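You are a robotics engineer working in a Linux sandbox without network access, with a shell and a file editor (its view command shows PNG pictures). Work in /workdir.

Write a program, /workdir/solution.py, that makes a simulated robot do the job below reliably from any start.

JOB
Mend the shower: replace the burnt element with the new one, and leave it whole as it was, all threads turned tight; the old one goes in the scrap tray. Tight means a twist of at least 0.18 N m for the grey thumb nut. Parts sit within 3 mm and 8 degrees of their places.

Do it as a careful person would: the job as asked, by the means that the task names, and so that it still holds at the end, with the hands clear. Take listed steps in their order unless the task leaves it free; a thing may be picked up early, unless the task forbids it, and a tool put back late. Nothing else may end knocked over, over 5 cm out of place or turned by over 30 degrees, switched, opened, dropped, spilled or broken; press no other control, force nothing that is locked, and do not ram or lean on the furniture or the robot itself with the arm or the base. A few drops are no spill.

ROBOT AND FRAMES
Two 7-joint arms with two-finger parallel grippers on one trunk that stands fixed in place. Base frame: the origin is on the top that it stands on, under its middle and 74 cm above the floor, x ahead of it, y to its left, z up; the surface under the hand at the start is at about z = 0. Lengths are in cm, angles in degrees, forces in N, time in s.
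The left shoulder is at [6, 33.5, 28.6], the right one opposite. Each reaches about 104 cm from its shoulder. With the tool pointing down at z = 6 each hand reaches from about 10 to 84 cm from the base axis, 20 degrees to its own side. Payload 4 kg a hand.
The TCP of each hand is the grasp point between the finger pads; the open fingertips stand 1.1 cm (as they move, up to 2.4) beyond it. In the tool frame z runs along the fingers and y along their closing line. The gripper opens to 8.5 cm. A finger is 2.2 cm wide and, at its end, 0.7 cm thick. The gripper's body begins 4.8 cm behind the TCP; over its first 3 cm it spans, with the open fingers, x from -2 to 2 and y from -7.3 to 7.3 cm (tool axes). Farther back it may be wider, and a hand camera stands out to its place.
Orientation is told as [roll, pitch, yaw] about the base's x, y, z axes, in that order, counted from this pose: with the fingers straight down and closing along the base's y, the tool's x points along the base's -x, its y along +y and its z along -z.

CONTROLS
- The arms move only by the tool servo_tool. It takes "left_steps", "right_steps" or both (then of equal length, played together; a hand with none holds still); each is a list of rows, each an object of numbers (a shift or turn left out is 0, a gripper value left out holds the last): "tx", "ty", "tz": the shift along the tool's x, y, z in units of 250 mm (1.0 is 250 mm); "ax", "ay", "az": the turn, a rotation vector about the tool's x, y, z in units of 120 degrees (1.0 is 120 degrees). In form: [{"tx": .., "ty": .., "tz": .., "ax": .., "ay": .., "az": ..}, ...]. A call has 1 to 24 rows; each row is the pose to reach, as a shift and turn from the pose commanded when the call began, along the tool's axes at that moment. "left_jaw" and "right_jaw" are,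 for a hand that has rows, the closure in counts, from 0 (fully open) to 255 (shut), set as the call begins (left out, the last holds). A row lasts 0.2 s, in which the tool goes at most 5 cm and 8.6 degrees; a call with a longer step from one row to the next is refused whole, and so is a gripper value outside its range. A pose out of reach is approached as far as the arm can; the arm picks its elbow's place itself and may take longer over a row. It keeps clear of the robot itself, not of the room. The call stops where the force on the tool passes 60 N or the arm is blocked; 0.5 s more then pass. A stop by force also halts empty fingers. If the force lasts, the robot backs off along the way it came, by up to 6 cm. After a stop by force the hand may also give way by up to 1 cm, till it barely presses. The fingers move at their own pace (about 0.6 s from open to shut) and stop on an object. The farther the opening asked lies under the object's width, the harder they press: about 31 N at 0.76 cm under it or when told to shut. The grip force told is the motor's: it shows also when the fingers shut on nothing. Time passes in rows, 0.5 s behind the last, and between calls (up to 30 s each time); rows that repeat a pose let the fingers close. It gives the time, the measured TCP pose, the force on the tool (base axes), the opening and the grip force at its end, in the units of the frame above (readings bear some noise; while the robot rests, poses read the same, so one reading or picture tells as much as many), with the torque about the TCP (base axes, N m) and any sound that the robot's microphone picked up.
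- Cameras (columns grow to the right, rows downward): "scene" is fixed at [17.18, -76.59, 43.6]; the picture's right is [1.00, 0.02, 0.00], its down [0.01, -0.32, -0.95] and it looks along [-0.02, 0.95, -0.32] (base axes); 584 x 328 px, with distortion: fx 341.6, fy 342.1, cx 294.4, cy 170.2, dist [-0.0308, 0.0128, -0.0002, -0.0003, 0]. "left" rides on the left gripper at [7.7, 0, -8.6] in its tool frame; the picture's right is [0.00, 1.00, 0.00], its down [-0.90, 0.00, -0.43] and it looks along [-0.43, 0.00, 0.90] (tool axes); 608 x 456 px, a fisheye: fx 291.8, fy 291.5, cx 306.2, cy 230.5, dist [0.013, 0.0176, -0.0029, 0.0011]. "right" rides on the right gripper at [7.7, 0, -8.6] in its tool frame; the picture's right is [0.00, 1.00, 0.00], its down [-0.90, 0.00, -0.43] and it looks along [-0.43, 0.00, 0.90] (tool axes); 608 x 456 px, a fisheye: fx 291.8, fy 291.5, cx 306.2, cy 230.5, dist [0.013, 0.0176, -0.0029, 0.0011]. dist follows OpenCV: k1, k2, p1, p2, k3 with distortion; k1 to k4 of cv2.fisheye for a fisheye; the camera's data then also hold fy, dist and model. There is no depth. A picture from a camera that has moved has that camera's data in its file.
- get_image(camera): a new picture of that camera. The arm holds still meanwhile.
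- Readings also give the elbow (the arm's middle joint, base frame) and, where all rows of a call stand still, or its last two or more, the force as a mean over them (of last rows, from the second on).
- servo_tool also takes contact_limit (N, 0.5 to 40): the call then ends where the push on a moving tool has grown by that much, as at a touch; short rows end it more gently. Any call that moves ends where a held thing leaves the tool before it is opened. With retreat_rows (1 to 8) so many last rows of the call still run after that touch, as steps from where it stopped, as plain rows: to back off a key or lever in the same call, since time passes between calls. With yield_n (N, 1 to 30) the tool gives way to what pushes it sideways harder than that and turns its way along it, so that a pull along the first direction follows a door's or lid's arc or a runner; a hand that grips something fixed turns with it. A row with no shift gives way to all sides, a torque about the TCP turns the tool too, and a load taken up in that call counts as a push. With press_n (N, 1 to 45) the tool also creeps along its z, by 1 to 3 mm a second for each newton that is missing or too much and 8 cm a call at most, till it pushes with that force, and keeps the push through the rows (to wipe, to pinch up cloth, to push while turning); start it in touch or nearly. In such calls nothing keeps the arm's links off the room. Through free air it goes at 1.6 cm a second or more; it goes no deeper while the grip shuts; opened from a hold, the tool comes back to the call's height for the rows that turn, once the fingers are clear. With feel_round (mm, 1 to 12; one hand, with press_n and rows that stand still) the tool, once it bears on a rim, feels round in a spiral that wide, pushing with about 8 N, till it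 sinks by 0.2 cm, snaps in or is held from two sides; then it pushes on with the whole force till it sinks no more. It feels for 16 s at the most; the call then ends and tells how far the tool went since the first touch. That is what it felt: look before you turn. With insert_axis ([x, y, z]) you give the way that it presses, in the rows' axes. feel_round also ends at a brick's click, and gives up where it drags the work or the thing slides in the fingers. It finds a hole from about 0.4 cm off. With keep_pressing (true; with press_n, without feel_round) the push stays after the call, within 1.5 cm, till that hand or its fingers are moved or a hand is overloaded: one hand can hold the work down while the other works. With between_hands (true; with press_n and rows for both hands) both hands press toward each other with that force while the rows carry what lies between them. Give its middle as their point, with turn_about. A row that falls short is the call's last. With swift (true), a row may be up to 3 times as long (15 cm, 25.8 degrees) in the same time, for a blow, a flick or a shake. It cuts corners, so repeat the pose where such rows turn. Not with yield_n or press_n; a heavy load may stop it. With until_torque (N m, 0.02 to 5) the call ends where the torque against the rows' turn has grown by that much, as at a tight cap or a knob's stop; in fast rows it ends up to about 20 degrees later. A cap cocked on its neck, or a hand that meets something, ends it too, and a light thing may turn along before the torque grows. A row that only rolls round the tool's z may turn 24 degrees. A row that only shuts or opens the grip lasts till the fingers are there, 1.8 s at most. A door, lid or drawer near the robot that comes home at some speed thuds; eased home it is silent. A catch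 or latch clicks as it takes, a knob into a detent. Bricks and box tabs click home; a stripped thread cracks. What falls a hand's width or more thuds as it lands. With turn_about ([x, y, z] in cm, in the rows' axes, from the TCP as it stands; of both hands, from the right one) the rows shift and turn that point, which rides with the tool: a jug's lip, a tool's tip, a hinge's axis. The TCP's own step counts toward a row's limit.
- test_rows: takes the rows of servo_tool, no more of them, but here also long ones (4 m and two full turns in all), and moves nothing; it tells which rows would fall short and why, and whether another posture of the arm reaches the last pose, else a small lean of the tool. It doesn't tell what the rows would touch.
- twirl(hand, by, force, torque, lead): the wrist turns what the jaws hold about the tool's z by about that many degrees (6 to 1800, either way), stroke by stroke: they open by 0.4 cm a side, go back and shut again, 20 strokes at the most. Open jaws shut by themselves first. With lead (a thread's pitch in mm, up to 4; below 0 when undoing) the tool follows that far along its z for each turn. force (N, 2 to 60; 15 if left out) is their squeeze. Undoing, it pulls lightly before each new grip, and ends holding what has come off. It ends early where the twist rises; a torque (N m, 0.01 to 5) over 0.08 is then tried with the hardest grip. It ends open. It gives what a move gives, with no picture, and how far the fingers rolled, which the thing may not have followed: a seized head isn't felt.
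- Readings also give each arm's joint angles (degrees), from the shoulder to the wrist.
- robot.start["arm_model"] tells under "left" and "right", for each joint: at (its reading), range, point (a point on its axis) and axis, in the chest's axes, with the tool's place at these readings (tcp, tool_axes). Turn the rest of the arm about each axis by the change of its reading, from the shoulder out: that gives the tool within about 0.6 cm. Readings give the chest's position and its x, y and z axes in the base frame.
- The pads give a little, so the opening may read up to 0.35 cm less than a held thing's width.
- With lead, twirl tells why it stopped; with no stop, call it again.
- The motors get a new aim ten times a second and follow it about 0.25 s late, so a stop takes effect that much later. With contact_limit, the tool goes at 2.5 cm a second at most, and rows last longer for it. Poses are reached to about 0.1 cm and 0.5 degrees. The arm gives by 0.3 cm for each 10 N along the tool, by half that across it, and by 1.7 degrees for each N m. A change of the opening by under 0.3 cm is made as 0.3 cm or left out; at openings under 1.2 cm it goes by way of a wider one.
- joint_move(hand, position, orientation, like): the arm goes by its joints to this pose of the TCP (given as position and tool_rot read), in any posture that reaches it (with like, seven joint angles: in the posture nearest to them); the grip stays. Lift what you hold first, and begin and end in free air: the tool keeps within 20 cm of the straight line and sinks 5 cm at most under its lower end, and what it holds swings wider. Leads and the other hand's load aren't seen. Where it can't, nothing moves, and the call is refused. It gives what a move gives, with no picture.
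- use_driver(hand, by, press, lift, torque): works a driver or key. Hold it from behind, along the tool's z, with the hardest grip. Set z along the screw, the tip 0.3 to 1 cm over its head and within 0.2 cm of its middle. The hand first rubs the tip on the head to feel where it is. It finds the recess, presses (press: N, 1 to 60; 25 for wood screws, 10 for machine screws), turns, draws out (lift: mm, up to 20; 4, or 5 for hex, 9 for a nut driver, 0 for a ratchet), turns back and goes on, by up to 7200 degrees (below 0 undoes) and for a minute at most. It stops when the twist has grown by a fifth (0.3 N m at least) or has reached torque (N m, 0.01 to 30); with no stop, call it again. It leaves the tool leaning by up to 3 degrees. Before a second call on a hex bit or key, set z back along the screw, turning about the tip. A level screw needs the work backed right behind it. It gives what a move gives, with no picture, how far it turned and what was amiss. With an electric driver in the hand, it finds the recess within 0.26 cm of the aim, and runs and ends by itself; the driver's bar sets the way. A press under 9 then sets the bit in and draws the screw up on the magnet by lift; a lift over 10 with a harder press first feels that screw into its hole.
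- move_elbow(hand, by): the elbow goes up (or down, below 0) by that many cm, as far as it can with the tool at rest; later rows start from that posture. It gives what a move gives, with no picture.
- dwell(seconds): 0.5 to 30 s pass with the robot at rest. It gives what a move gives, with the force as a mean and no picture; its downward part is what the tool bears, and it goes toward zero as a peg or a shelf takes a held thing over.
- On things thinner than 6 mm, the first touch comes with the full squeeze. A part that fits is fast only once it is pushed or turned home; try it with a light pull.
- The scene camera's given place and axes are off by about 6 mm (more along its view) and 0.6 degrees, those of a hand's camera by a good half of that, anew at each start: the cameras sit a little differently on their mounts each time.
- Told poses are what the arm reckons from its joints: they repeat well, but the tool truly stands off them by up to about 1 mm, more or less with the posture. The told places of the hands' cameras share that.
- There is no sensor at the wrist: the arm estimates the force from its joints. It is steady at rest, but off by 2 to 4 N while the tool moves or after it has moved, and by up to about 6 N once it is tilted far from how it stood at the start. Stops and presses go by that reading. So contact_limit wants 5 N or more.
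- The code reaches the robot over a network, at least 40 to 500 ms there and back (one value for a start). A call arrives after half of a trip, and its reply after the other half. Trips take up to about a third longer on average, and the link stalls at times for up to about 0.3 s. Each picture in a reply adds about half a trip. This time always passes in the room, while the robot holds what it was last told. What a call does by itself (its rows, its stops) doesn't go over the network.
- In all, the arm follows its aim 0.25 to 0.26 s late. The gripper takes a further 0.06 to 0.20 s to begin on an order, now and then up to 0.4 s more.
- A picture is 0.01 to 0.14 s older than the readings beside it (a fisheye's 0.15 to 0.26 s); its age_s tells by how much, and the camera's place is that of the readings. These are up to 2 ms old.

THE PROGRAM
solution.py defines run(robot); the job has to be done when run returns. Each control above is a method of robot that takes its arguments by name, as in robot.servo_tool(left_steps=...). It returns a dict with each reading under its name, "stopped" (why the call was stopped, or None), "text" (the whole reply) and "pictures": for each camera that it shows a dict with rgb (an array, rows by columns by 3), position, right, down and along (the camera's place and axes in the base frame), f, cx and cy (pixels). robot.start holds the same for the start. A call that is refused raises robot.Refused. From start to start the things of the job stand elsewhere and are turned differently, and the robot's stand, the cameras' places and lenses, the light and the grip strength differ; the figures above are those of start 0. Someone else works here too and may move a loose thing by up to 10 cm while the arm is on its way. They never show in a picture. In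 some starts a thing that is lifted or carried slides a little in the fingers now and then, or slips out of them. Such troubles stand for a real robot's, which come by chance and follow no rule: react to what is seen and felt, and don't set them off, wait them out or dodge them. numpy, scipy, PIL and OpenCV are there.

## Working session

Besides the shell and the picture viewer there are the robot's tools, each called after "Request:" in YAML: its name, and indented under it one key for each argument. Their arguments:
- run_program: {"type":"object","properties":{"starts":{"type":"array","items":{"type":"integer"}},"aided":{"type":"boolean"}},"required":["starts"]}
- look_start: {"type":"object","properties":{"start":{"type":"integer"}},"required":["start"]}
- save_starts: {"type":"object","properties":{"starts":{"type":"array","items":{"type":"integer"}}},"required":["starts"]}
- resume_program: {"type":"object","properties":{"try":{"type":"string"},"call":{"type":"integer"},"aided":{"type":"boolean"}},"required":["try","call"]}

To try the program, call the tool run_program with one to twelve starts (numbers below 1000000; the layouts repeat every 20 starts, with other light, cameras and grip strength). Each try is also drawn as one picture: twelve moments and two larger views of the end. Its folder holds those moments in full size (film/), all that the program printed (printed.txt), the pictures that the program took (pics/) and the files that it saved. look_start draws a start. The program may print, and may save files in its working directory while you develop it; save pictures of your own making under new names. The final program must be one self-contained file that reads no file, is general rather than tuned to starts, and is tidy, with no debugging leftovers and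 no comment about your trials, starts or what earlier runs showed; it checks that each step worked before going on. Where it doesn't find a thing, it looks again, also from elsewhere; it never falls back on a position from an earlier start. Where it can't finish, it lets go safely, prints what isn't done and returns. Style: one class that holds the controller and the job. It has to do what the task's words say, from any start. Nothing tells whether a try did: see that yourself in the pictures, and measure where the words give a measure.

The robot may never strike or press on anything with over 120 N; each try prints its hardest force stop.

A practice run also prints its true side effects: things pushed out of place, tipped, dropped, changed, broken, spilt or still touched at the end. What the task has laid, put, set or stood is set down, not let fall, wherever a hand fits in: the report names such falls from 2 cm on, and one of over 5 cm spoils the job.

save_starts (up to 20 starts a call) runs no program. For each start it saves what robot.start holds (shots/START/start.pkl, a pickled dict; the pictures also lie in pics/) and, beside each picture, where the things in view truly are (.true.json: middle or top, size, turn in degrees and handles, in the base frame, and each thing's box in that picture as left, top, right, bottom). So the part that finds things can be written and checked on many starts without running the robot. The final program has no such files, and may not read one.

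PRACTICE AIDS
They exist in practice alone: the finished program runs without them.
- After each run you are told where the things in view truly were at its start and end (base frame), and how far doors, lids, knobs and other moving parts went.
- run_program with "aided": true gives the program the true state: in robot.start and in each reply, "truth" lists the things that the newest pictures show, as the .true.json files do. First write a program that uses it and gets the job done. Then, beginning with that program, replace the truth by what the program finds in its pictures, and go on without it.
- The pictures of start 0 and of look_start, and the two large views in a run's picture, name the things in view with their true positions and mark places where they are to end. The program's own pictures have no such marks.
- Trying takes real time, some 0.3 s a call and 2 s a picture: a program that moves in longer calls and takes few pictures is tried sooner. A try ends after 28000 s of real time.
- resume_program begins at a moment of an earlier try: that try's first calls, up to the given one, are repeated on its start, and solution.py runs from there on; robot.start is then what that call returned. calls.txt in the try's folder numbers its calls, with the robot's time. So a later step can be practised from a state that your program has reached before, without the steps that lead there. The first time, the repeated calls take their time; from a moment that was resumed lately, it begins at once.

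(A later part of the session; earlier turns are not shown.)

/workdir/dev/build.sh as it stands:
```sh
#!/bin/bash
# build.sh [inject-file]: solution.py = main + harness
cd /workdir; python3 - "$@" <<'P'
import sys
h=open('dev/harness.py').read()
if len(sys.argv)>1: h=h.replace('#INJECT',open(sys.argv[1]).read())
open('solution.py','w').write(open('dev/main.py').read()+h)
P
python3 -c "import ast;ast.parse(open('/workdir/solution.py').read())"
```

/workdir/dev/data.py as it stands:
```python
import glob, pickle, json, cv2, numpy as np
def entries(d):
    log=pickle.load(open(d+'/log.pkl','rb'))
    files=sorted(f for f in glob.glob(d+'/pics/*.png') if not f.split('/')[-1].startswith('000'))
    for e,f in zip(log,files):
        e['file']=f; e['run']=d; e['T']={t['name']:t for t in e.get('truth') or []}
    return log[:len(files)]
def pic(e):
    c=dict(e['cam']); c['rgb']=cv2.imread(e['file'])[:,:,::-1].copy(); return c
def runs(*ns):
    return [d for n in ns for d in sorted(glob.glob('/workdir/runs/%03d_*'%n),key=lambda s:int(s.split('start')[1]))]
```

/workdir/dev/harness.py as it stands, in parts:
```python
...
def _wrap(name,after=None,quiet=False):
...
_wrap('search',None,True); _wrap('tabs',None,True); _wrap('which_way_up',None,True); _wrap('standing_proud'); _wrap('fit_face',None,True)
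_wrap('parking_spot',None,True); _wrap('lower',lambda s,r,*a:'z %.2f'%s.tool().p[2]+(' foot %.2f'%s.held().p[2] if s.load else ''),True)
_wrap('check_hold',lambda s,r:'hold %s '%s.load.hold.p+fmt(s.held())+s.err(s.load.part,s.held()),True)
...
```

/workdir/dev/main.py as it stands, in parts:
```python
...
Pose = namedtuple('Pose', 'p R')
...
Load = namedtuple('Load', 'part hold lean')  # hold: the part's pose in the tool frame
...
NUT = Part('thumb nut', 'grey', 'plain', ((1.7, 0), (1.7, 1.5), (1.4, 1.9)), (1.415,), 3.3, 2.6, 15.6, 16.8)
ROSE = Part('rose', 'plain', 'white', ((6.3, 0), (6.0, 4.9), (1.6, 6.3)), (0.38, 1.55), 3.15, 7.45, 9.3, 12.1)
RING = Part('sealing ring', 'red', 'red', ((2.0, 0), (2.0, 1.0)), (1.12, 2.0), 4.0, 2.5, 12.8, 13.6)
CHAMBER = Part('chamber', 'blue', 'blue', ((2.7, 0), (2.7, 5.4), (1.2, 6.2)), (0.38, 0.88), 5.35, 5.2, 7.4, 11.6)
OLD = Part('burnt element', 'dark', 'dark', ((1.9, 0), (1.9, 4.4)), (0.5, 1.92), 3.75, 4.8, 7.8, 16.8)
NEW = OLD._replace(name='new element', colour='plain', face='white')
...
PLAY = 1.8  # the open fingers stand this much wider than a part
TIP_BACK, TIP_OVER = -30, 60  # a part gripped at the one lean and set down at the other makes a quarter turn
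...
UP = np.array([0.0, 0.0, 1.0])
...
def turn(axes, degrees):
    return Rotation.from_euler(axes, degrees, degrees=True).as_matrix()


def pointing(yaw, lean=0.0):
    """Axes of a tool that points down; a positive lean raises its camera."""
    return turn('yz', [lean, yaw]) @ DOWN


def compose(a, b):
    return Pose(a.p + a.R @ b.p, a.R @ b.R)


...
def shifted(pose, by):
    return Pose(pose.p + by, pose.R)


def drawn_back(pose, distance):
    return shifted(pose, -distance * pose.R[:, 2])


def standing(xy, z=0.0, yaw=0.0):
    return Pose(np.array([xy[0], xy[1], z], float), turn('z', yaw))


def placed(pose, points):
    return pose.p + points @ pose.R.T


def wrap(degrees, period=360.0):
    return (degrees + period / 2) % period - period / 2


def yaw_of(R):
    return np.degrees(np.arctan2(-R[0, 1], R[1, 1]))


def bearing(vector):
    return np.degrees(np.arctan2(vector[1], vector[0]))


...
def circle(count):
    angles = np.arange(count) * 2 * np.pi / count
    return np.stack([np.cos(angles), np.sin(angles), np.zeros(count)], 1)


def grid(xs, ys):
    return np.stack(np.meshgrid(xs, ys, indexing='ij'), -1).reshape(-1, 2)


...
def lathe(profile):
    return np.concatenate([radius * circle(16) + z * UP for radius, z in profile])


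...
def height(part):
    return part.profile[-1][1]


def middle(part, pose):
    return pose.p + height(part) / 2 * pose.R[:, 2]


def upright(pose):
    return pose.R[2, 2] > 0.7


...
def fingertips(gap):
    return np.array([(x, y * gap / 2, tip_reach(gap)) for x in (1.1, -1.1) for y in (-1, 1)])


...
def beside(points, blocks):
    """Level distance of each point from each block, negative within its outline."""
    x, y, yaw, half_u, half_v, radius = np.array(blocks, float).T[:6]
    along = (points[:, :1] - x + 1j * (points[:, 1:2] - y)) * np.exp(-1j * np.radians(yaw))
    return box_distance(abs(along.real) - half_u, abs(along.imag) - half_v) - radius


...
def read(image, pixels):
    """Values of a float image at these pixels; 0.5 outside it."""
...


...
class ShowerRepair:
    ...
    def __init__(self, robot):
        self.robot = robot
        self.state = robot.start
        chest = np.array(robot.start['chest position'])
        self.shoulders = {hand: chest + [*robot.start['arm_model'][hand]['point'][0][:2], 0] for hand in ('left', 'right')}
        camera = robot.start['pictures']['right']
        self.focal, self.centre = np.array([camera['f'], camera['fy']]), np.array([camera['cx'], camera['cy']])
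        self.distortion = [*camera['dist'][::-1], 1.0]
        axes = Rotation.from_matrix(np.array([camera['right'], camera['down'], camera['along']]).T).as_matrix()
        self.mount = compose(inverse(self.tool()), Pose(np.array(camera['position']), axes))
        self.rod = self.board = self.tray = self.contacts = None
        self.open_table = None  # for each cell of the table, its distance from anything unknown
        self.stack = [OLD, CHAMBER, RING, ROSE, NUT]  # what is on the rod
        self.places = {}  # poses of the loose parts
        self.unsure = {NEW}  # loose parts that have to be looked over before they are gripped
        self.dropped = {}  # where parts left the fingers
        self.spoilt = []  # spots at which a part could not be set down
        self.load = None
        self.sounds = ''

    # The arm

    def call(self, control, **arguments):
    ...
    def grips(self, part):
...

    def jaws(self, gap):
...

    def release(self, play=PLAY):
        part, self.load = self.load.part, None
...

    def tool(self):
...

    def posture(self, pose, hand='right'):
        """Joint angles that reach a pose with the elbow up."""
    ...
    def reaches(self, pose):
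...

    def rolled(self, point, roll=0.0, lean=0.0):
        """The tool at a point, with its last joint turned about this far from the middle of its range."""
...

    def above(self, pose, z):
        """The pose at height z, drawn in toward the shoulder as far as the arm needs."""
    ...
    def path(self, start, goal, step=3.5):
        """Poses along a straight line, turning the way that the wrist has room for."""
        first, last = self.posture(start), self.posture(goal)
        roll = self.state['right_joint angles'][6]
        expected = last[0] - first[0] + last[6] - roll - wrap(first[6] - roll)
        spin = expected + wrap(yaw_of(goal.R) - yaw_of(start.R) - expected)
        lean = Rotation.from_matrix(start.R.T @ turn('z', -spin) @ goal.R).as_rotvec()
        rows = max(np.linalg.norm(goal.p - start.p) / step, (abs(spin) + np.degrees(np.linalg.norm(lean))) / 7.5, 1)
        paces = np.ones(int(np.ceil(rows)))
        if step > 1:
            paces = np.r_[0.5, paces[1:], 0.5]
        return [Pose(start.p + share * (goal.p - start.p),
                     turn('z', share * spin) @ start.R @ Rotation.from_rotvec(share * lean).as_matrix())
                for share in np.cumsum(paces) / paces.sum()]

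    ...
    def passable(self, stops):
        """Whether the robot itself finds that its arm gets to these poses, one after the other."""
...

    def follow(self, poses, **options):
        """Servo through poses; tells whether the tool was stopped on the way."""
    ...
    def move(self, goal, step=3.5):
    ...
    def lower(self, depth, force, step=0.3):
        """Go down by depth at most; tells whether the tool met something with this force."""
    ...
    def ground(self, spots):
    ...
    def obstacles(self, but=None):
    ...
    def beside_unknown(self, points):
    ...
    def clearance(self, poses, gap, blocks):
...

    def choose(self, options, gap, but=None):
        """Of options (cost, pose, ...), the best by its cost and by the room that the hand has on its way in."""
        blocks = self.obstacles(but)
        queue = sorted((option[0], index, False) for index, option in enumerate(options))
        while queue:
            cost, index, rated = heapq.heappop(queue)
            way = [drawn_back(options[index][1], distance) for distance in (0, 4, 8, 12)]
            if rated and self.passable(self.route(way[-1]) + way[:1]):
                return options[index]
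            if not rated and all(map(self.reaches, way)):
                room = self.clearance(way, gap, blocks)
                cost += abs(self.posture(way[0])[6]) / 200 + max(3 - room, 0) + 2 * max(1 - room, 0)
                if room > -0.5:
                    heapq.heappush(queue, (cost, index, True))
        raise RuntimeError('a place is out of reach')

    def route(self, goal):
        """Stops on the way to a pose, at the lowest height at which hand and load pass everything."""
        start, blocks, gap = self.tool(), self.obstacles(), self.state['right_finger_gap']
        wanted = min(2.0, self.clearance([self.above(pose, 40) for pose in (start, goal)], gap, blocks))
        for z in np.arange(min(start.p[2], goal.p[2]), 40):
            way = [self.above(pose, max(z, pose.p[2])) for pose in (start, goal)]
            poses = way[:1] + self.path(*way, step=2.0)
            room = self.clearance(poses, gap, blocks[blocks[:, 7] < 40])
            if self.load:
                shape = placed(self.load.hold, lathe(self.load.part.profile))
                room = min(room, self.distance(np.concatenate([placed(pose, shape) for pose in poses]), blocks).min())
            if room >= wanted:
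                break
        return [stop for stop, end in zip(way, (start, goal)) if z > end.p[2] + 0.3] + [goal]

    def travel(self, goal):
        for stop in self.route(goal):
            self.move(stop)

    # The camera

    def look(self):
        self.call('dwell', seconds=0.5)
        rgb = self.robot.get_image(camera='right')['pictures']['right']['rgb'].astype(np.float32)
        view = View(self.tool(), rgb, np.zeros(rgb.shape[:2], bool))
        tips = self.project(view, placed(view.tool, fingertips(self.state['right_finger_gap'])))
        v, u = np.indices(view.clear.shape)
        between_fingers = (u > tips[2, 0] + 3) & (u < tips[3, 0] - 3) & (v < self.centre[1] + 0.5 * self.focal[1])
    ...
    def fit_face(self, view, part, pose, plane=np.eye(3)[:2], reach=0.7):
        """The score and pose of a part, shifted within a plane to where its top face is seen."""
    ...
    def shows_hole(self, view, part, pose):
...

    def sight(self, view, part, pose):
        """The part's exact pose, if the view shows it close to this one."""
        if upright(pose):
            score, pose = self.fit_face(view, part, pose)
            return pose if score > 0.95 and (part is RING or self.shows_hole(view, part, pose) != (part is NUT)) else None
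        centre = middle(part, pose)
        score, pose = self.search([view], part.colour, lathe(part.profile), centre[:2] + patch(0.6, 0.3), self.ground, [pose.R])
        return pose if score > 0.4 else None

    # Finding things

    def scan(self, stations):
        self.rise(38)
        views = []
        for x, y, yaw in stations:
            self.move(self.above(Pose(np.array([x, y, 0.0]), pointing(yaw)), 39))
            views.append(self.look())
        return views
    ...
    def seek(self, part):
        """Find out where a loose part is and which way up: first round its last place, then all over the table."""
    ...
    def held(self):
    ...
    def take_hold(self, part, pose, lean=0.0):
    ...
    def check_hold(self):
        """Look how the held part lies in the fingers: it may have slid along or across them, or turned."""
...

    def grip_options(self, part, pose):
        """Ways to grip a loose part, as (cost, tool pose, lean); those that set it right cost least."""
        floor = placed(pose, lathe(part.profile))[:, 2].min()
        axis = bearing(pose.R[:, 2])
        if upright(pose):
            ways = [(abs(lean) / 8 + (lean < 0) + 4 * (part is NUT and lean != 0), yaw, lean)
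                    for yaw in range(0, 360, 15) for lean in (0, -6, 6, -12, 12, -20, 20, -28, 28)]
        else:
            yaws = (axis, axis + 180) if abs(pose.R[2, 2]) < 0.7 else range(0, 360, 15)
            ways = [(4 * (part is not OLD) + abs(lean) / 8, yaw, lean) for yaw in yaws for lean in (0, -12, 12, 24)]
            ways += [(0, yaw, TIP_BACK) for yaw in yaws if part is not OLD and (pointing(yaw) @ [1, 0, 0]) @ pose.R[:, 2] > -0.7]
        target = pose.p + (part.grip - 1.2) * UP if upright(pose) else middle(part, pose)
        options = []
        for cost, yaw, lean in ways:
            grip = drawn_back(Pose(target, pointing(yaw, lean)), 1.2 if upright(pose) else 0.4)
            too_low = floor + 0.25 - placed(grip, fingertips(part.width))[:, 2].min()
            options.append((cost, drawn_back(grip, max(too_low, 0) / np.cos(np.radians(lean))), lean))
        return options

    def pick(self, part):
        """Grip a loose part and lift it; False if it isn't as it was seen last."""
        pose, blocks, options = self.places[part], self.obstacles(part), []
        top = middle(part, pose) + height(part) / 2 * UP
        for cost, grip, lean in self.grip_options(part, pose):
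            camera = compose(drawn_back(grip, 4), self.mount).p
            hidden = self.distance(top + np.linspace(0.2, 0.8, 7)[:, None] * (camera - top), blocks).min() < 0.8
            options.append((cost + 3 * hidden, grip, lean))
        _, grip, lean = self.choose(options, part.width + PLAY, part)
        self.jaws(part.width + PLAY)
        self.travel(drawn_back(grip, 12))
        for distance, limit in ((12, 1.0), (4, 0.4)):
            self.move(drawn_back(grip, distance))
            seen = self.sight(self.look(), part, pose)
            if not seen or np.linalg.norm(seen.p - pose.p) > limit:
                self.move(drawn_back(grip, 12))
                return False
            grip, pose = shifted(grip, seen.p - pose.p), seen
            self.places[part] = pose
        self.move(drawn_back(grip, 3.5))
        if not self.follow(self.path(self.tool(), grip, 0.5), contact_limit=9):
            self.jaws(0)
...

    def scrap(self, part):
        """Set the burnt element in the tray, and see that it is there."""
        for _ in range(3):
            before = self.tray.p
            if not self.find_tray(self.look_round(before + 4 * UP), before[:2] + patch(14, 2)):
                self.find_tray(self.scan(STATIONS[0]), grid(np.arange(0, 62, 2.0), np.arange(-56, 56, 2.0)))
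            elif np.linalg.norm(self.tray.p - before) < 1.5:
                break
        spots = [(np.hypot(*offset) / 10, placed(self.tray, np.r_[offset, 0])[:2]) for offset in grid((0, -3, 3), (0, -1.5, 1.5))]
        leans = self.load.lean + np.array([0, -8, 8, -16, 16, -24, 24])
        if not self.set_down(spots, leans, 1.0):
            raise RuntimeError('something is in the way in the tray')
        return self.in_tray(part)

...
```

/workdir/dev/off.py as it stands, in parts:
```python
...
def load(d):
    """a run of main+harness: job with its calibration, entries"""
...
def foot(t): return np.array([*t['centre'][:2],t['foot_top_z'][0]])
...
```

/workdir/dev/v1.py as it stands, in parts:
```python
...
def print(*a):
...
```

```bash
cd /workdir && sed -n '/INJECTED/,$p' runs/021_start77/log.txt | grep -v -e "^left_" -e '^$' | cut -c1-330 | head -120
```

```text
  65  12  337.1    INJECTED DROP thumb nut P([ 8.97 16.11 17.25] yaw -45 up -1.00)
  66  12  338.5      ! servo_tool {'right_jaw': 132} -> None thud (9.06,16.04,8.32) gap 4.12 F (1.20,1.10,2.90) J7 26.30 
  67  12  339.8   set_down RAISED InterruptedError()
  67  12  339.8  park RAISED InterruptedError()
  67  12  339.8  recover thumb nut
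  69  12  342.8   seek thumb nut
  69  12  342.8    look_round [ 9.06 16.03  0.95]
  70  12  342.8     choose 1.75 P([ 9.06 16.03 14.95] yaw -174 up -1.00) room 4.0 J7 -80
  74  13  348.8     choose 2.75 P([ 8.69 10.04 14.95] yaw -94 up -1.00) room 5.8 J7 0
  78  14  353.9     choose 1.75 P([ 9.06 16.03 14.95] yaw -14 up -1.00) room 4.6 J7 80
  81  15  358.9    look_round => (view,view,view) 
  81  15  358.9    search grey => (0.74,P([ 3.34 14.28  0.  ] yaw -0 up 1.00)) 
  81  15  358.9    look_round [ 3.34 14.28  0.95]
  82  15  358.9     choose 1.75 P([ 3.34 14.28 14.95] yaw -167 up -1.00) room 6.1 J7 -80
  86  16  366.0     choose 1.75 P([ 3.34 14.28 14.95] yaw -87 up -1.00) room 2.7 J7 0
  90  17  371.1     choose 1.75 P([ 3.34 14.28 14.95] yaw -7 up -1.00) room 5.6 J7 80
  93  18  376.1    look_round => (view,view,view) 
  93  18  376.1     search grey => (0.73,P([ 3.34 14.2   0.  ] yaw -0 up 1.00)) 
  93  18  376.1     search grey => (0.64,P([ 4.18 14.09  1.7 ] yaw 179 up 0.00)) 
  93  18  376.1     fit_face thumb nut => (1.16,P([ 3.62 14.27  0.  ] yaw -0 up 1.00)) 
  93  18  376.1     fit_face thumb nut => (0.96,P([ 3.35 14.49  0.  ] yaw -0 up 1.00)) 
  93  18  376.1     fit_face thumb nut => (0.83,P([ 2.61 14.32  0.  ] yaw -0 up 1.00)) 
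  93  18  376.1    which_way_up thumb nut => P([ 3.34 14.2   1.9 ] yaw -180 up -1.00) 
  93  18  376.1   seek => None P([ 3.34 14.2   1.9 ] yaw -180 up -1.00)err [-0.06 -0.    0.  ] true yaw 162.0 tilt 180
  93  18  376.1  recover => None 
  93  18  376.1  fetch thumb nut
  93  18  376.1   pick thumb nut
  94  18  376.1    choose 0 P([ 2.41 14.74  2.83] yaw -30 up -0.87) -30 room 4.3 J7 31
  99  19  382.7     search grey => (0.63,P([ 3.54 13.91  1.9 ] yaw -180 up -1.00)) 
  99  19  382.7    sight thumb nut => P([ 3.54 13.91  1.9 ] yaw -180 up -1.00) err [ 0.14 -0.29  0.  ] true yaw 162.0 tilt 180
 102  20  385.8     search grey => (0.69,P([ 3.36 14.38  1.9 ] yaw -180 up -1.00)) 
 102  20  385.8    sight thumb nut => P([ 3.36 14.38  1.9 ] yaw -180 up -1.00) err [-0.04  0.18  0.  ] true yaw 162.0 tilt 180
 103  20  387.8   pick => False 
 103  20  387.8   seek thumb nut
 103  20  387.8    look_round [ 3.54 13.91  0.95]
 104  20  387.8     choose 1.75 P([ 3.54 13.91 14.95] yaw -167 up -1.00) room 6.2 J7 -80
 109  21  395.5     choose 1.75 P([ 3.54 13.91 14.95] yaw -87 up -1.00) room 3.0 J7 -0
 113  22  400.5     choose 1.75 P([ 3.54 13.91 14.95] yaw -7 up -1.00) room 5.3 J7 80
 116  23  405.4    look_round => (view,view,view) 
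 116  23  405.4    search grey => (0.74,P([ 3.32 14.26  0.  ] yaw -180 up 1.00)) 
 116  23  405.4     search grey => (0.74,P([ 3.32 14.26  0.  ] yaw -180 up 1.00)) 
 116  23  405.4     search grey => (0.58,P([ 3.12 13.56  1.7 ] yaw 66 up 0.00)) 
 116  23  405.4     fit_face thumb nut => (1.20,P([ 3.62 14.28  0.  ] yaw -180 up 1.00)) 
 116  23  405.4     fit_face thumb nut => (1.00,P([ 3.41 14.49  0.  ] yaw -180 up 1.00)) 
 116  23  405.4     fit_face thumb nut => (0.80,P([ 3.11 14.26  0.  ] yaw -180 up 1.00)) 
 116  23  405.4    which_way_up thumb nut => P([ 3.32 14.26  1.9 ] yaw 0 up -1.00) 
 116  23  405.4   seek => None P([ 3.32 14.26  1.9 ] yaw 0 up -1.00)err [-0.08  0.06  0.  ] true yaw 162.0 tilt 180
 116  23  405.4   pick thumb nut
 117  23  405.4    choose 0 P([ 2.39 14.8   2.83] yaw -30 up -0.87) -30 room 4.3 J7 32
 122  24  412.0     search grey => (0.67,P([ 3.71 13.96  1.9 ] yaw 0 up -1.00)) 
 122  24  412.0    sight thumb nut => P([ 3.71 13.96  1.9 ] yaw 0 up -1.00) err [ 0.31 -0.24  0.  ] true yaw 162.0 tilt 180
 125  25  415.2     search grey => (0.63,P([ 3.41 14.46  1.9 ] yaw 0 up -1.00)) 
 125  25  415.2    sight thumb nut => P([ 3.41 14.46  1.9 ] yaw 0 up -1.00) err [0.01 0.26 0.  ] true yaw 162.0 tilt 180
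 126  25  417.1   pick => False 
 126  25  417.1   seek thumb nut
 126  25  417.1    look_round [ 3.71 13.96  0.95]
 127  25  417.1     choose 1.75 P([ 3.71 13.96 14.95] yaw -167 up -1.00) room 6.3 J7 -80
 132  26  424.8     choose 1.75 P([ 3.71 13.96 14.95] yaw -87 up -1.00) room 2.9 J7 0
 136  27  429.7     choose 1.75 P([ 3.71 13.96 14.95] yaw -7 up -1.00) room 5.4 J7 80
 139  28  434.6    look_round => (view,view,view) 
 139  28  434.6    search grey => (0.74,P([ 3.38 14.2   0.  ] yaw 0 up 1.00)) 
 139  28  434.6     search grey => (0.74,P([ 3.38 14.2   0.  ] yaw 0 up 1.00)) 
 139  28  434.6     search grey => (0.60,P([ 2.85 15.01  1.7 ] yaw -46 up 0.00)) 
 139  28  434.6     fit_face thumb nut => (1.19,P([ 3.62 14.27  0.  ] yaw 0 up 1.00)) 
 139  28  434.6     fit_face thumb nut => (0.98,P([ 3.88 15.16  0.  ] yaw 0 up 1.00)) 
 139  28  434.6     fit_face thumb nut => (0.79,P([ 2.5  14.82  0.  ] yaw 0 up 1.00)) 
 139  28  434.6    which_way_up thumb nut => P([ 3.38 14.2   1.9 ] yaw -180 up -1.00) 
 139  28  434.6   seek => None P([ 3.38 14.2   1.9 ] yaw -180 up -1.00)err [-0.02 -0.    0.  ] true yaw 162.0 tilt 180
 139  28  434.6   pick thumb nut
 140  28  434.6    choose 0 P([ 2.44 14.74  2.83] yaw -30 up -0.87) -30 room 4.3 J7 31
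 145  29  441.4     search grey => (0.64,P([ 3.66 13.91  1.9 ] yaw -180 up -1.00)) 
 145  29  441.4    sight thumb nut => P([ 3.66 13.91  1.9 ] yaw -180 up -1.00) err [ 0.26 -0.29  0.  ] true yaw 162.0 tilt 180
 148  30  444.5     search grey => (0.68,P([ 3.45 14.13  1.9 ] yaw -180 up -1.00)) 
 148  30  444.5    sight thumb nut => P([ 3.45 14.13  1.9 ] yaw -180 up -1.00) err [ 0.05 -0.07  0.  ] true yaw 162.0 tilt 180
 153  31  451.2    fit_face thumb nut => (0.94,P([ 2.82 14.42  1.9 ] yaw -180 up -1.00)) 
 153  31  451.2    take_hold P([ 3.45 14.13  1.9 ] yaw -180 up -1.00) => None hold [-0.49 -0.05  1.39] err [ 0.05 -0.07 -0.  ] true yaw 162.0 tilt 180
 156  32  453.9    check_hold => None hold [-0.49 -0.05  1.39] P([ 2.1  14.85  4.47] yaw -180 up -1.00)err [ 0.1  -0.05  0.02] true yaw 162.0 tilt 180
 156  32  453.9   pick => True 
 156  32  453.9   park thumb nut
 156  32  453.9    parking_spot => [ 9. 16.] 
 156  32  453.9    set_down ((0,[ 9. 16.])) (60) 1.80
 157  32  453.9       ? test 4 right hand would fall short: row 3, 4 (row 3: the arm would meet the robot's body; short by 0.4 cm and 13.0 degrees; another posture of the arm reaches the last pose)
 157  32  453.9    set_down RAISED RuntimeError('a place is out of reach')
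 157  32  453.9   park RAISED RuntimeError('a place is out of reach')
 157  32  453.9  fetch RAISED RuntimeError('a place is out of reach')
 157  32  453.9  withdraw
 158  32  456.6   park thumb nut
 158  32  456.6    parking_spot => [ 9. 16.] 
 158  32  456.6    set_down ((0,[ 9. 16.])) (60) 1.80
 159  32  456.6       ? test 4 right hand would fall short: row 2, 3, 4 (row 2: the arm would meet the robot's body; short by 1.7 cm and 22.0 degrees; another posture of the arm reaches the last pose)
 159  32  456.6    set_down RAISED RuntimeError('a place is out of reach')
 159  32  456.6   park RAISED RuntimeError('a place is out of reach')
 161  32  466.4      ! servo_tool {'contact_limit': 6} -> stopped in row 19 (right hand): the force on the tool changed by as much as was asked; the commanded pose now lies on the row's line, as far along as the tool got None (1.16,15.50,2.88) gap 3.33 F (-0.20,0.80,0.10) J7 20.00 
 161  32  466.4   lower 6 => True z 2.88 foot 1.92
 163  32  470.7  withdraw => None 
 163  32  470.7  end
```

```bash
cd /workdir/dev && cat mont.py; python3 - <<'P'
from off import *
ims=[]
for n in (74,79,80):
    j,E=load('/workdir/runs/021_start%d'%n)
    for e in E[-3:]:
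        ims.append(cv2.imread(e['file'])[0:340,100:510])
cv2.imwrite('/tmp/a.png',np.vstack([np.hstack(ims[i:i+3]) for i in (0,3,6)]))
P
```

```text
import sys, cv2, numpy as np
def mont(files, out, cols=4, scale=1.0, labels=None):
    ims=[cv2.imread(f) if isinstance(f,str) else f for f in files]
    ims=[cv2.resize(i,None,fx=scale,fy=scale,interpolation=cv2.INTER_AREA if scale<1 else cv2.INTER_CUBIC) for i in ims]
    h=max(i.shape[0] for i in ims); w=max(i.shape[1] for i in ims)
    rows=(len(ims)+cols-1)//cols
    M=np.zeros((rows*h,cols*w,3),np.uint8)
    for k,i in enumerate(ims):
        r,c=divmod(k,cols)
        M[r*h:r*h+i.shape[0],c*w:c*w+i.shape[1]]=i
        lab=labels[k] if labels else (files[k].split('/')[-1] if isinstance(files[k],str) else str(k))
        cv2.putText(M,str(lab),(c*w+3,r*h+14),0,0.5,(0,255,255),1,cv2.LINE_AA)
    cv2.imwrite(out,M)
if __name__=='__main__':
    mont(sys.argv[4:],sys.argv[1],int(sys.argv[2]),float(sys.argv[3]))
```

View /tmp/a.png

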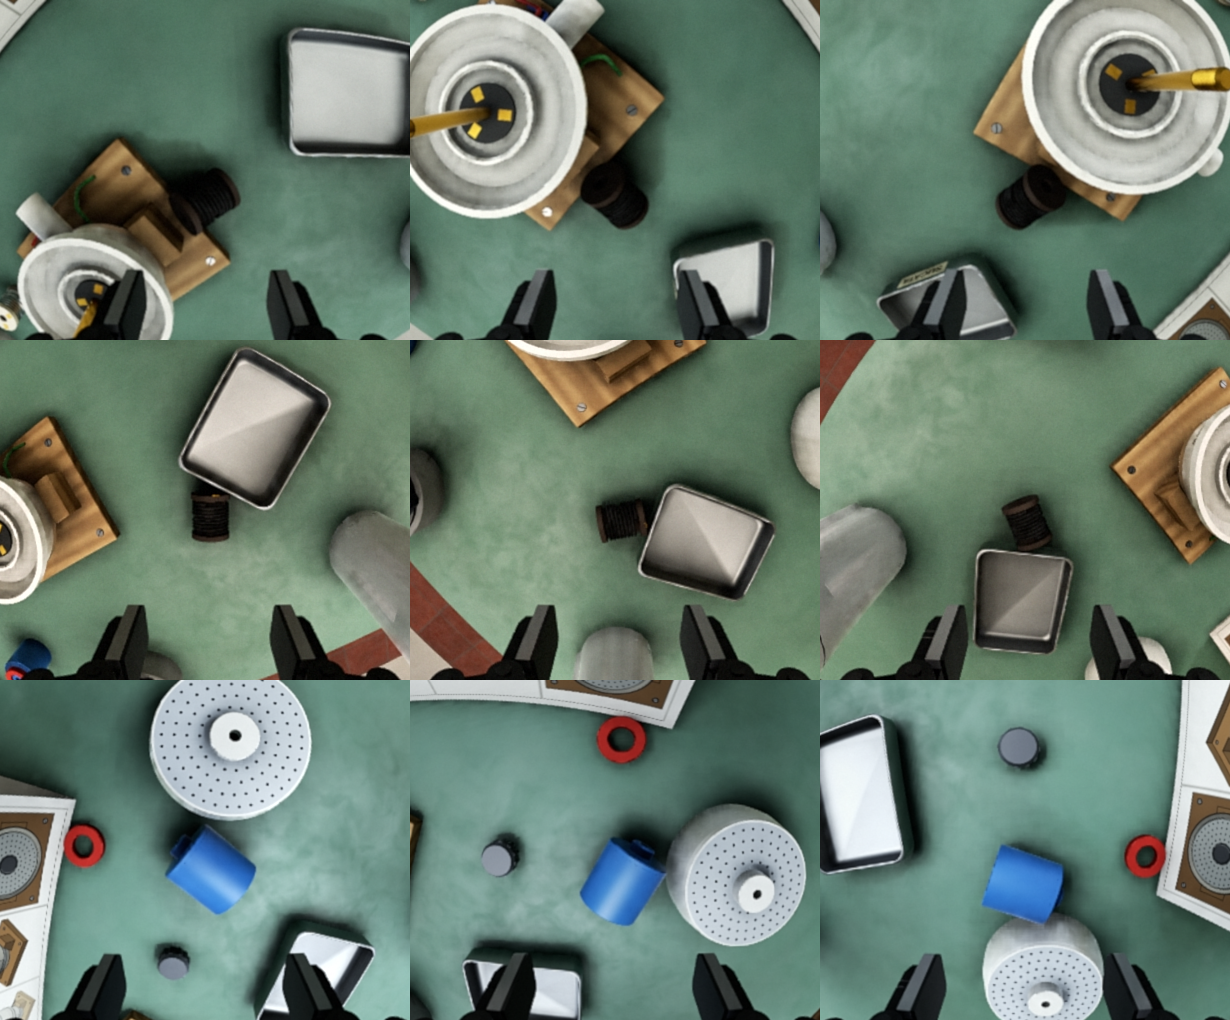

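```bash
cd /workdir && grep -c move_elbow runs/018*/log.txt runs/019*/log.txt | grep -v ":0"; python3 - <<'P'
s=open('dev/main.py').read()
def rep(a,b,n=1):
    global s
    assert s.count(a)==n,(s.count(a),a)
    s=s.replace(a,b)
def between(a,b,new):
    global s
    i=s.index(a); k=s.index(b,i); s=s[:i]+new+s[k:]
rep('''        roll = self.state['right_joint angles'][6]
        expected = last[0] - first[0] + last[6] - roll - wrap(first[6] - roll)
''','''        roll = first[6] if abs(first[6]) < 155 else np.copysign(first[6], self.state['right_joint angles'][6])
        expected = last[0] - first[0] + last[6] - roll
''')
between('    def choose(self','    # The camera','''    def choose(self, options, gap, but=None):
        """Of options (cost, pose, ...), the best by its cost, by the room that the hand has and by the way there."""
        blocks = self.obstacles(but)
        queue = sorted((option[0], index, 'room') for index, option in enumerate(options))
        while queue:
            cost, index, to_check = heapq.heappop(queue)
            goal, *way = (drawn_back(options[index][1], distance) for distance in (0, 4, 8, 12))
            if not to_check:
                return options[index]
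            if to_check == 'route':
                heapq.heappush(queue, (cost + 8 * (not self.route(way[-1], goal)), index, ''))
            elif all(map(self.reaches, [goal] + way)) and self.clearance(way, gap, blocks) > -0.5:
                room = self.clearance([goal] + way, gap, blocks)
                cost += abs(self.posture(goal)[6]) / 200 + max(3 - room, 0) + 2 * max(1 - room, 0)
                heapq.heappush(queue, (cost, index, 'route'))
        raise RuntimeError('a place is out of reach')

    def hop(self, start, goal):
        """Stops between two poses, at the lowest height at which hand and load pass everything."""
        blocks, gap = self.obstacles(), self.state['right_finger_gap']
        wanted = min(2.0, self.clearance([self.above(pose, 40) for pose in (start, goal)], gap, blocks))
        for z in np.arange(min(start.p[2], goal.p[2]), 40):
            way = [self.above(pose, max(z, pose.p[2])) for pose in (start, goal)]
            poses = way[:1] + self.path(*way, step=2.0)
            room = self.clearance(poses, gap, blocks[blocks[:, 7] < 40])
            if self.load:
                shape = placed(self.load.hold, lathe(self.load.part.profile))
                room = min(room, self.distance(np.concatenate([placed(pose, shape) for pose in poses]), blocks).min())
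            if room >= wanted:
                break
        return [stop for stop, end in zip(way, (start, goal)) if z > end.p[2] + 0.3] + [goal]

    def route(self, goal, *beyond):
        """Stops on a way that the arm can go: straight, or with the hand's turn made over the shower; else None."""
        start = self.tool()
        hubs = [self.rolled([*self.rod, 30], np.clip(self.posture(pose)[6], -140, 140)) for pose in (start, goal)]
        for via in ([], hubs):
            stops = [stop for leg in zip([start] + via, via + [goal]) for stop in self.hop(*leg)]
            if self.passable([*stops, *beyond]):
                return stops
        return None

    def travel(self, goal):
        for stop in self.route(goal) or self.hop(self.tool(), goal):
            self.move(stop)

''')
between('    def sight(self','    # Finding things','''    def sight(self, view, part, pose):
        """The exact pose of a standing part, if the view shows it close to this one."""
        score, pose = self.fit_face(view, part, pose)
        return pose if score > 0.95 and (part is RING or self.shows_hole(view, part, pose) != (part is NUT)) else None

''')
between('    def grip_options(self','    def scrap(self','''    def grip_options(self, part, pose):
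        """Ways to grip a loose part, as (cost, tool pose, lean); those that set it right cost least."""
        all_round, axis = range(0, 360, 15), pose.R[:, 2]
        if upright(pose):
            targets = [(0, pose.p + (part.grip - 1.2) * UP, 1.2)]
            ways = [(abs(lean) / 8 + (lean < 0) + 4 * (part is NUT and lean != 0), yaw, lean)
                    for yaw in all_round for lean in (0, -6, 6, -12, 12, -20, 20, -28, 28)]
        else:
            lying, across = abs(axis[2]) < 0.7, np.cross(axis, UP)
            targets = [(2 * abs(u) + abs(v) + back / 2, middle(part, pose) + u * height(part) * axis + v * across, back)
                       for u, v, back in product((0, -0.25, 0.25), (0, -0.6, 0.6), (0.4, 1.4)) if lying or u == v == 0]
            yaws = (bearing(-axis), bearing(axis)) if lying else all_round
            ways = [(4 * (part is not OLD) + abs(lean) / 8, yaw, lean) for yaw in yaws for lean in (0, -12, 12, -24, 24)]
            if part is not OLD:
                ways += [(0, yaw, TIP_BACK) for yaw in (yaws[:1] if lying else yaws)]
        floor, options = placed(pose, lathe(part.profile))[:, 2].min(), []
        for (cost, yaw, lean), (extra, target, back) in product(ways, targets):
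            grip = drawn_back(Pose(target, pointing(yaw, lean)), back)
            too_low = floor + 0.25 - placed(grip, fingertips(part.width))[:, 2].min()
            options.append((cost + extra, drawn_back(grip, max(too_low, 0) / np.cos(np.radians(lean))), lean))
        return options

    def home_in(self, part, grip):
        """Follow a standing part with the camera on the way in; gives the grip, or None if the part isn't there."""
        for distance, limit in ((12, 1.0), (4, 0.4)):
            self.move(drawn_back(grip, distance))
            seen = self.sight(self.look(), part, self.places[part])
            if not seen or np.linalg.norm(seen.p - self.places[part].p) > limit:
                return None
            grip, self.places[part] = shifted(grip, seen.p - self.places[part].p), seen
        return grip

    def close_on(self, part, grip, lean):
        """Go the last bit and shut the fingers; if they land on something, rake the part into the open instead."""
        pose = self.places[part]
        self.move(drawn_back(grip, 3.5))
        if self.follow(self.path(self.tool(), grip, 0.5), contact_limit=9):
            ways = 3 * circle(12)
            away = ways[self.distance(middle(part, pose) + ways, self.obstacles(part)).argmax()]
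            self.move(drawn_back(self.tool(), 0.4))
            self.follow(self.path(self.tool(), shifted(self.tool(), away), 0.5), contact_limit=9)
            return False
        self.jaws(0)
        if not self.grips(part):
            self.jaws(part.width + PLAY)
            return False
        centred = shifted(pose, grip.R[:, 1] * ((grip.p - middle(part, pose)) @ grip.R[:, 1]))
        score, seen = self.fit_face(self.look(), part, pose)
        self.take_hold(part, seen if upright(pose) and score > 0.95 else centred, lean)
        del self.places[part]
        return True

    def pick(self, part, by_feel):
        """Grip a loose part and lift it; False if it isn't as it was seen last."""
        pose, blocks, options = self.places[part], self.obstacles(part), []
        top = middle(part, pose) + height(part) / 2 * UP
        for cost, grip, lean in self.grip_options(part, pose):
            camera = compose(drawn_back(grip, 4), self.mount).p
            hidden = self.distance(top + np.linspace(0.2, 0.8, 7)[:, None] * (camera - top), blocks).min() < 0.8
            options.append((cost + 3 * (self.chance.random() if by_feel else hidden), grip, lean))
        _, grip, lean = self.choose(options, part.width + PLAY, part)
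        self.jaws(part.width + PLAY)
        self.travel(drawn_back(grip, 12))
        exact = self.home_in(part, grip) if upright(pose) and not by_feel else grip
        if not (exact and self.close_on(part, exact, lean)):
            self.move(drawn_back(grip, 12))
            return False
        self.move(drawn_back(self.tool(), 3))
        self.check_hold()
        return True

    def fetch(self, part):
        """Take up a loose part, the right way up; one that has fallen over or stands askew is set right first."""
        misses = 0
        for _ in range(14):
            if part in self.unsure:
                self.seek(part)
            by_feel = misses > 1
            if not self.pick(part, by_feel):
                self.unsure.add(part)
                misses += 1
            elif part is OLD or upright(self.held()) and not by_feel and (part is not NUT or self.load.lean == 0):
                return
            else:
                self.park(part)
                misses = 0
        raise RuntimeError('the %s cannot be taken up' % part.name)

    def can_right(self, part, pose):
        """Whether the arm reaches the grip with which a lying part is set on its foot."""
        grip = Pose(middle(part, pose), pointing(bearing(-pose.R[:, 2]), TIP_BACK))
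        return self.reaches(grip) and self.reaches(drawn_back(grip, 14))

    def set_down(self, spots, leans, play):
        """Set the load down at one of the spots (cost, xy) and let go; False if the way down is not free."""
        part, hold, gripped_at = self.load
        shape = np.concatenate([placed(hold, lathe(part.profile)), fingertips(part.width)])
        levels, options = self.ground(np.array([spot for _, spot in spots])), []
        for yaw, lean in grid(np.arange(0, 360, 15), leans):
            R = pointing(yaw, lean)
            offset = [*(R @ middle(part, hold))[:2], (shape @ R.T)[:, 2].min()]
            for (cost, spot), level in zip(spots, levels):
                goal = Pose(np.array([*spot, level]) - offset, R)
                after = compose(goal, hold)
                stuck = part is not OLD and not upright(after) and not self.can_right(part, after)
                options.append((cost + abs(lean - leans[0]) / 8 + 10 * stuck, goal))
        goal = self.choose(options, part.width + play)[1]
        stands = upright(compose(goal, hold)) and gripped_at != TIP_BACK
        doubt = 0.7 if stands else 1.7
        self.travel(shifted(goal, 4 * UP))
        self.check_hold()
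        slid = self.tool().R @ (self.load.hold.p - hold.p)
        self.move(shifted(goal, (doubt + 0.5) * UP - slid))
        self.lower(doubt + 1.5, 6)
        pose = self.held()
        if self.tool().p[2] + slid[2] - goal.p[2] > doubt:
            self.spoilt.append(pose.p[:2])
            self.move(shifted(goal, 6 * UP))
            return False
        self.release(play)
        self.places[part] = shifted(pose, (self.ground(pose.p[None])[0] - placed(pose, lathe(part.profile))[:, 2].min()) * UP)
        self.move(drawn_back(self.tool(), 10))
        seen = stands and self.sight(self.look(), part, self.places[part])
        if seen:
            self.places[part] = seen
        else:
            self.seek(part)
        return True

    def parking_spots(self, part):
        """Spots (cost, xy) in easy reach, best with room all round and no tall thing on the way from the shower."""
        spots = grid(np.arange(9, 58, 1.5), np.arange(-50, 50, 1.5))
        blocks = self.obstacles()
        gaps = beside(spots, blocks)
        tall = np.minimum(gaps[:, blocks[:, 7] > 10].min(1), self.beside_unknown(spots))
        room = np.minimum(gaps.min(1), tall) - max(part.profile[0][0], 4)
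        way = np.min([self.beside_unknown(self.rod + share * (spots - self.rod)) for share in (0.25, 0.5, 0.75)], 0)
        reach = np.linalg.norm(spots - self.shoulders['right'][:2], axis=1)
        costs = np.linalg.norm(spots - self.rod, axis=1) / 20 - np.minimum(room, 6) - (np.minimum(tall, 14) + np.minimum(way, 10)) / 2
        usable = (room > 0.5) & (reach > 33) & (reach < 64)
        for spot in self.spoilt:
            usable &= np.linalg.norm(spots - spot, axis=1) > 6
        chosen = []
        while usable.any():
            best = np.where(usable, costs, np.inf).argmin()
            chosen.append((costs[best], spots[best]))
            usable &= np.linalg.norm(spots - spots[best], axis=1) > 4
        if not chosen:
            raise RuntimeError('there is no room on the table for the ' + part.name)
        return chosen

    def park(self, part):
        """Set the held part on the table; one that was gripped to be turned gets its quarter turn."""
        lean = TIP_OVER if self.load.lean == TIP_BACK else self.load.lean
        if not any(self.set_down(self.parking_spots(part), [lean], PLAY) for _ in range(3)):
            raise RuntimeError('the %s cannot be set down' % part.name)
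        return True

''')
rep('''        self.sounds = ''

    # The arm''','''        self.sounds = ''
        self.chance = np.random.default_rng(0)  # varies a grip that has failed

    # The arm''')
open('dev/main.py','w').write(s)
h=open('dev/harness.py').read()
h=h.replace("_wrap('parking_spot',None,True); ","_wrap('home_in',None,True); _wrap('close_on',None,True); ")
open('dev/harness.py','w').write(h)
P
cd dev; python3 - <<'P'
from off import *
j,E=load('/workdir/runs/021_start77')
j.passable=lambda s:True
j.state=dict(E[-1]['state'])
j.stack=[OLD,CHAMBER,RING,ROSE]; j.places[NEW]=standing((30.9,31.9))
hold=Pose(*E[-1]['load'][1]); j.load=Load(NUT,hold,TIP_BACK)
class Stop(Exception): pass
def tr(goal): print('travel',goal.p,yaw_of(goal.R),j.posture(goal)); raise Stop
j.travel=tr
t=time.time(); sp=j.parking_spots(NUT); print(len(sp),sp[:8])
try: j.set_down(sp,[60],PLAY)
except Stop: pass
print(time.time()-t)
P
```

```text
runs/018_start42/log.txt:1
runs/018_start44/log.txt:1
runs/018_start45/log.txt:1
runs/018_start53/log.txt:1
runs/019_start58/log.txt:4
45 [(np.float64(-15.314404665274274), array([ 9., 16.])), (np.float64(-13.964074696613206), array([ 39. , -36.5])), (np.float64(-13.843429103227043), array([ 39., -29.])), (np.float64(-13.73897687961416), array([ 39., -41.])), (np.float64(-13.702970018463517), array([21., 28.])), (np.float64(-13.188563819007612), array([ 42. , -33.5])), (np.float64(-13.067212239697994), array([ 9. , 11.5])), (np.float64(-12.700602182401887), array([ 43.5, -38. ]))]
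travel [ 7.15 16.45  6.8 ] 165.0 [ 113.71   68.2     0.     66.08   42.56   92.22 -146.  ]
0.16617250442504883
```

```bash
cd /workdir && grep -B6 move_elbow runs/018_start4[24]/log.txt | grep -v -e "left_" -e '-$' | cut -c1-220; dev/build.sh dev/inj1.py
```

```text
runs/018_start42/log.txt- 193  34  501.0   push_home new element
runs/018_start42/log.txt- 194  34  505.0       ! servo_tool {'contact_limit': 10} -> stopped in row 17 (right hand): the force on the tool changed by as much as was asked; the commanded pose now lies on the row's line, a
runs/018_start42/log.txt- 194  34  505.0    lower 10 => True z 12.69 foot 7.78
runs/018_start42/log.txt- 195  34  507.2       ! servo_tool {'contact_limit': 26} -> None snap (21.47,5.02,12.23) gap 3.80 F (-0.20,-5.70,26.30) J7 9.70 
runs/018_start42/log.txt- 195  34  507.2    lower 26 => False z 12.23 foot 7.32
runs/018_start42/log.txt- 196  34  508.8   push_home => True 
runs/018_start42/log.txt: 198  34  512.9     ! move_elbow {'hand': 'right', 'by': 25} -> None None (21.49,5.02,22.43) gap 5.57 F (-0.70,-0.40,1.00) J7 46.60 
runs/018_start44/log.txt- 187  37  488.2   push_home new element
runs/018_start44/log.txt- 188  37  492.3       ! servo_tool {'contact_limit': 10} -> stopped in row 17 (right hand): the force on the tool changed by as much as was asked; the commanded pose now lies on the row's line, a
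runs/018_start44/log.txt- 188  37  492.3    lower 10 => True z 12.67 foot 7.86
runs/018_start44/log.txt- 189  37  494.5       ! servo_tool {'contact_limit': 26} -> None snap (21.68,0.29,12.02) gap 3.81 F (-0.30,-3.90,20.20) J7 11.30 
runs/018_start44/log.txt- 189  37  494.5    lower 26 => False z 12.02 foot 7.21
runs/018_start44/log.txt- 190  37  496.4   push_home => True 
runs/018_start44/log.txt: 192  37  498.9     ! move_elbow {'hand': 'right', 'by': 25} -> None None (21.60,0.19,22.67) gap 5.60 F (2.00,0.10,-0.20) J7 6.00 
```

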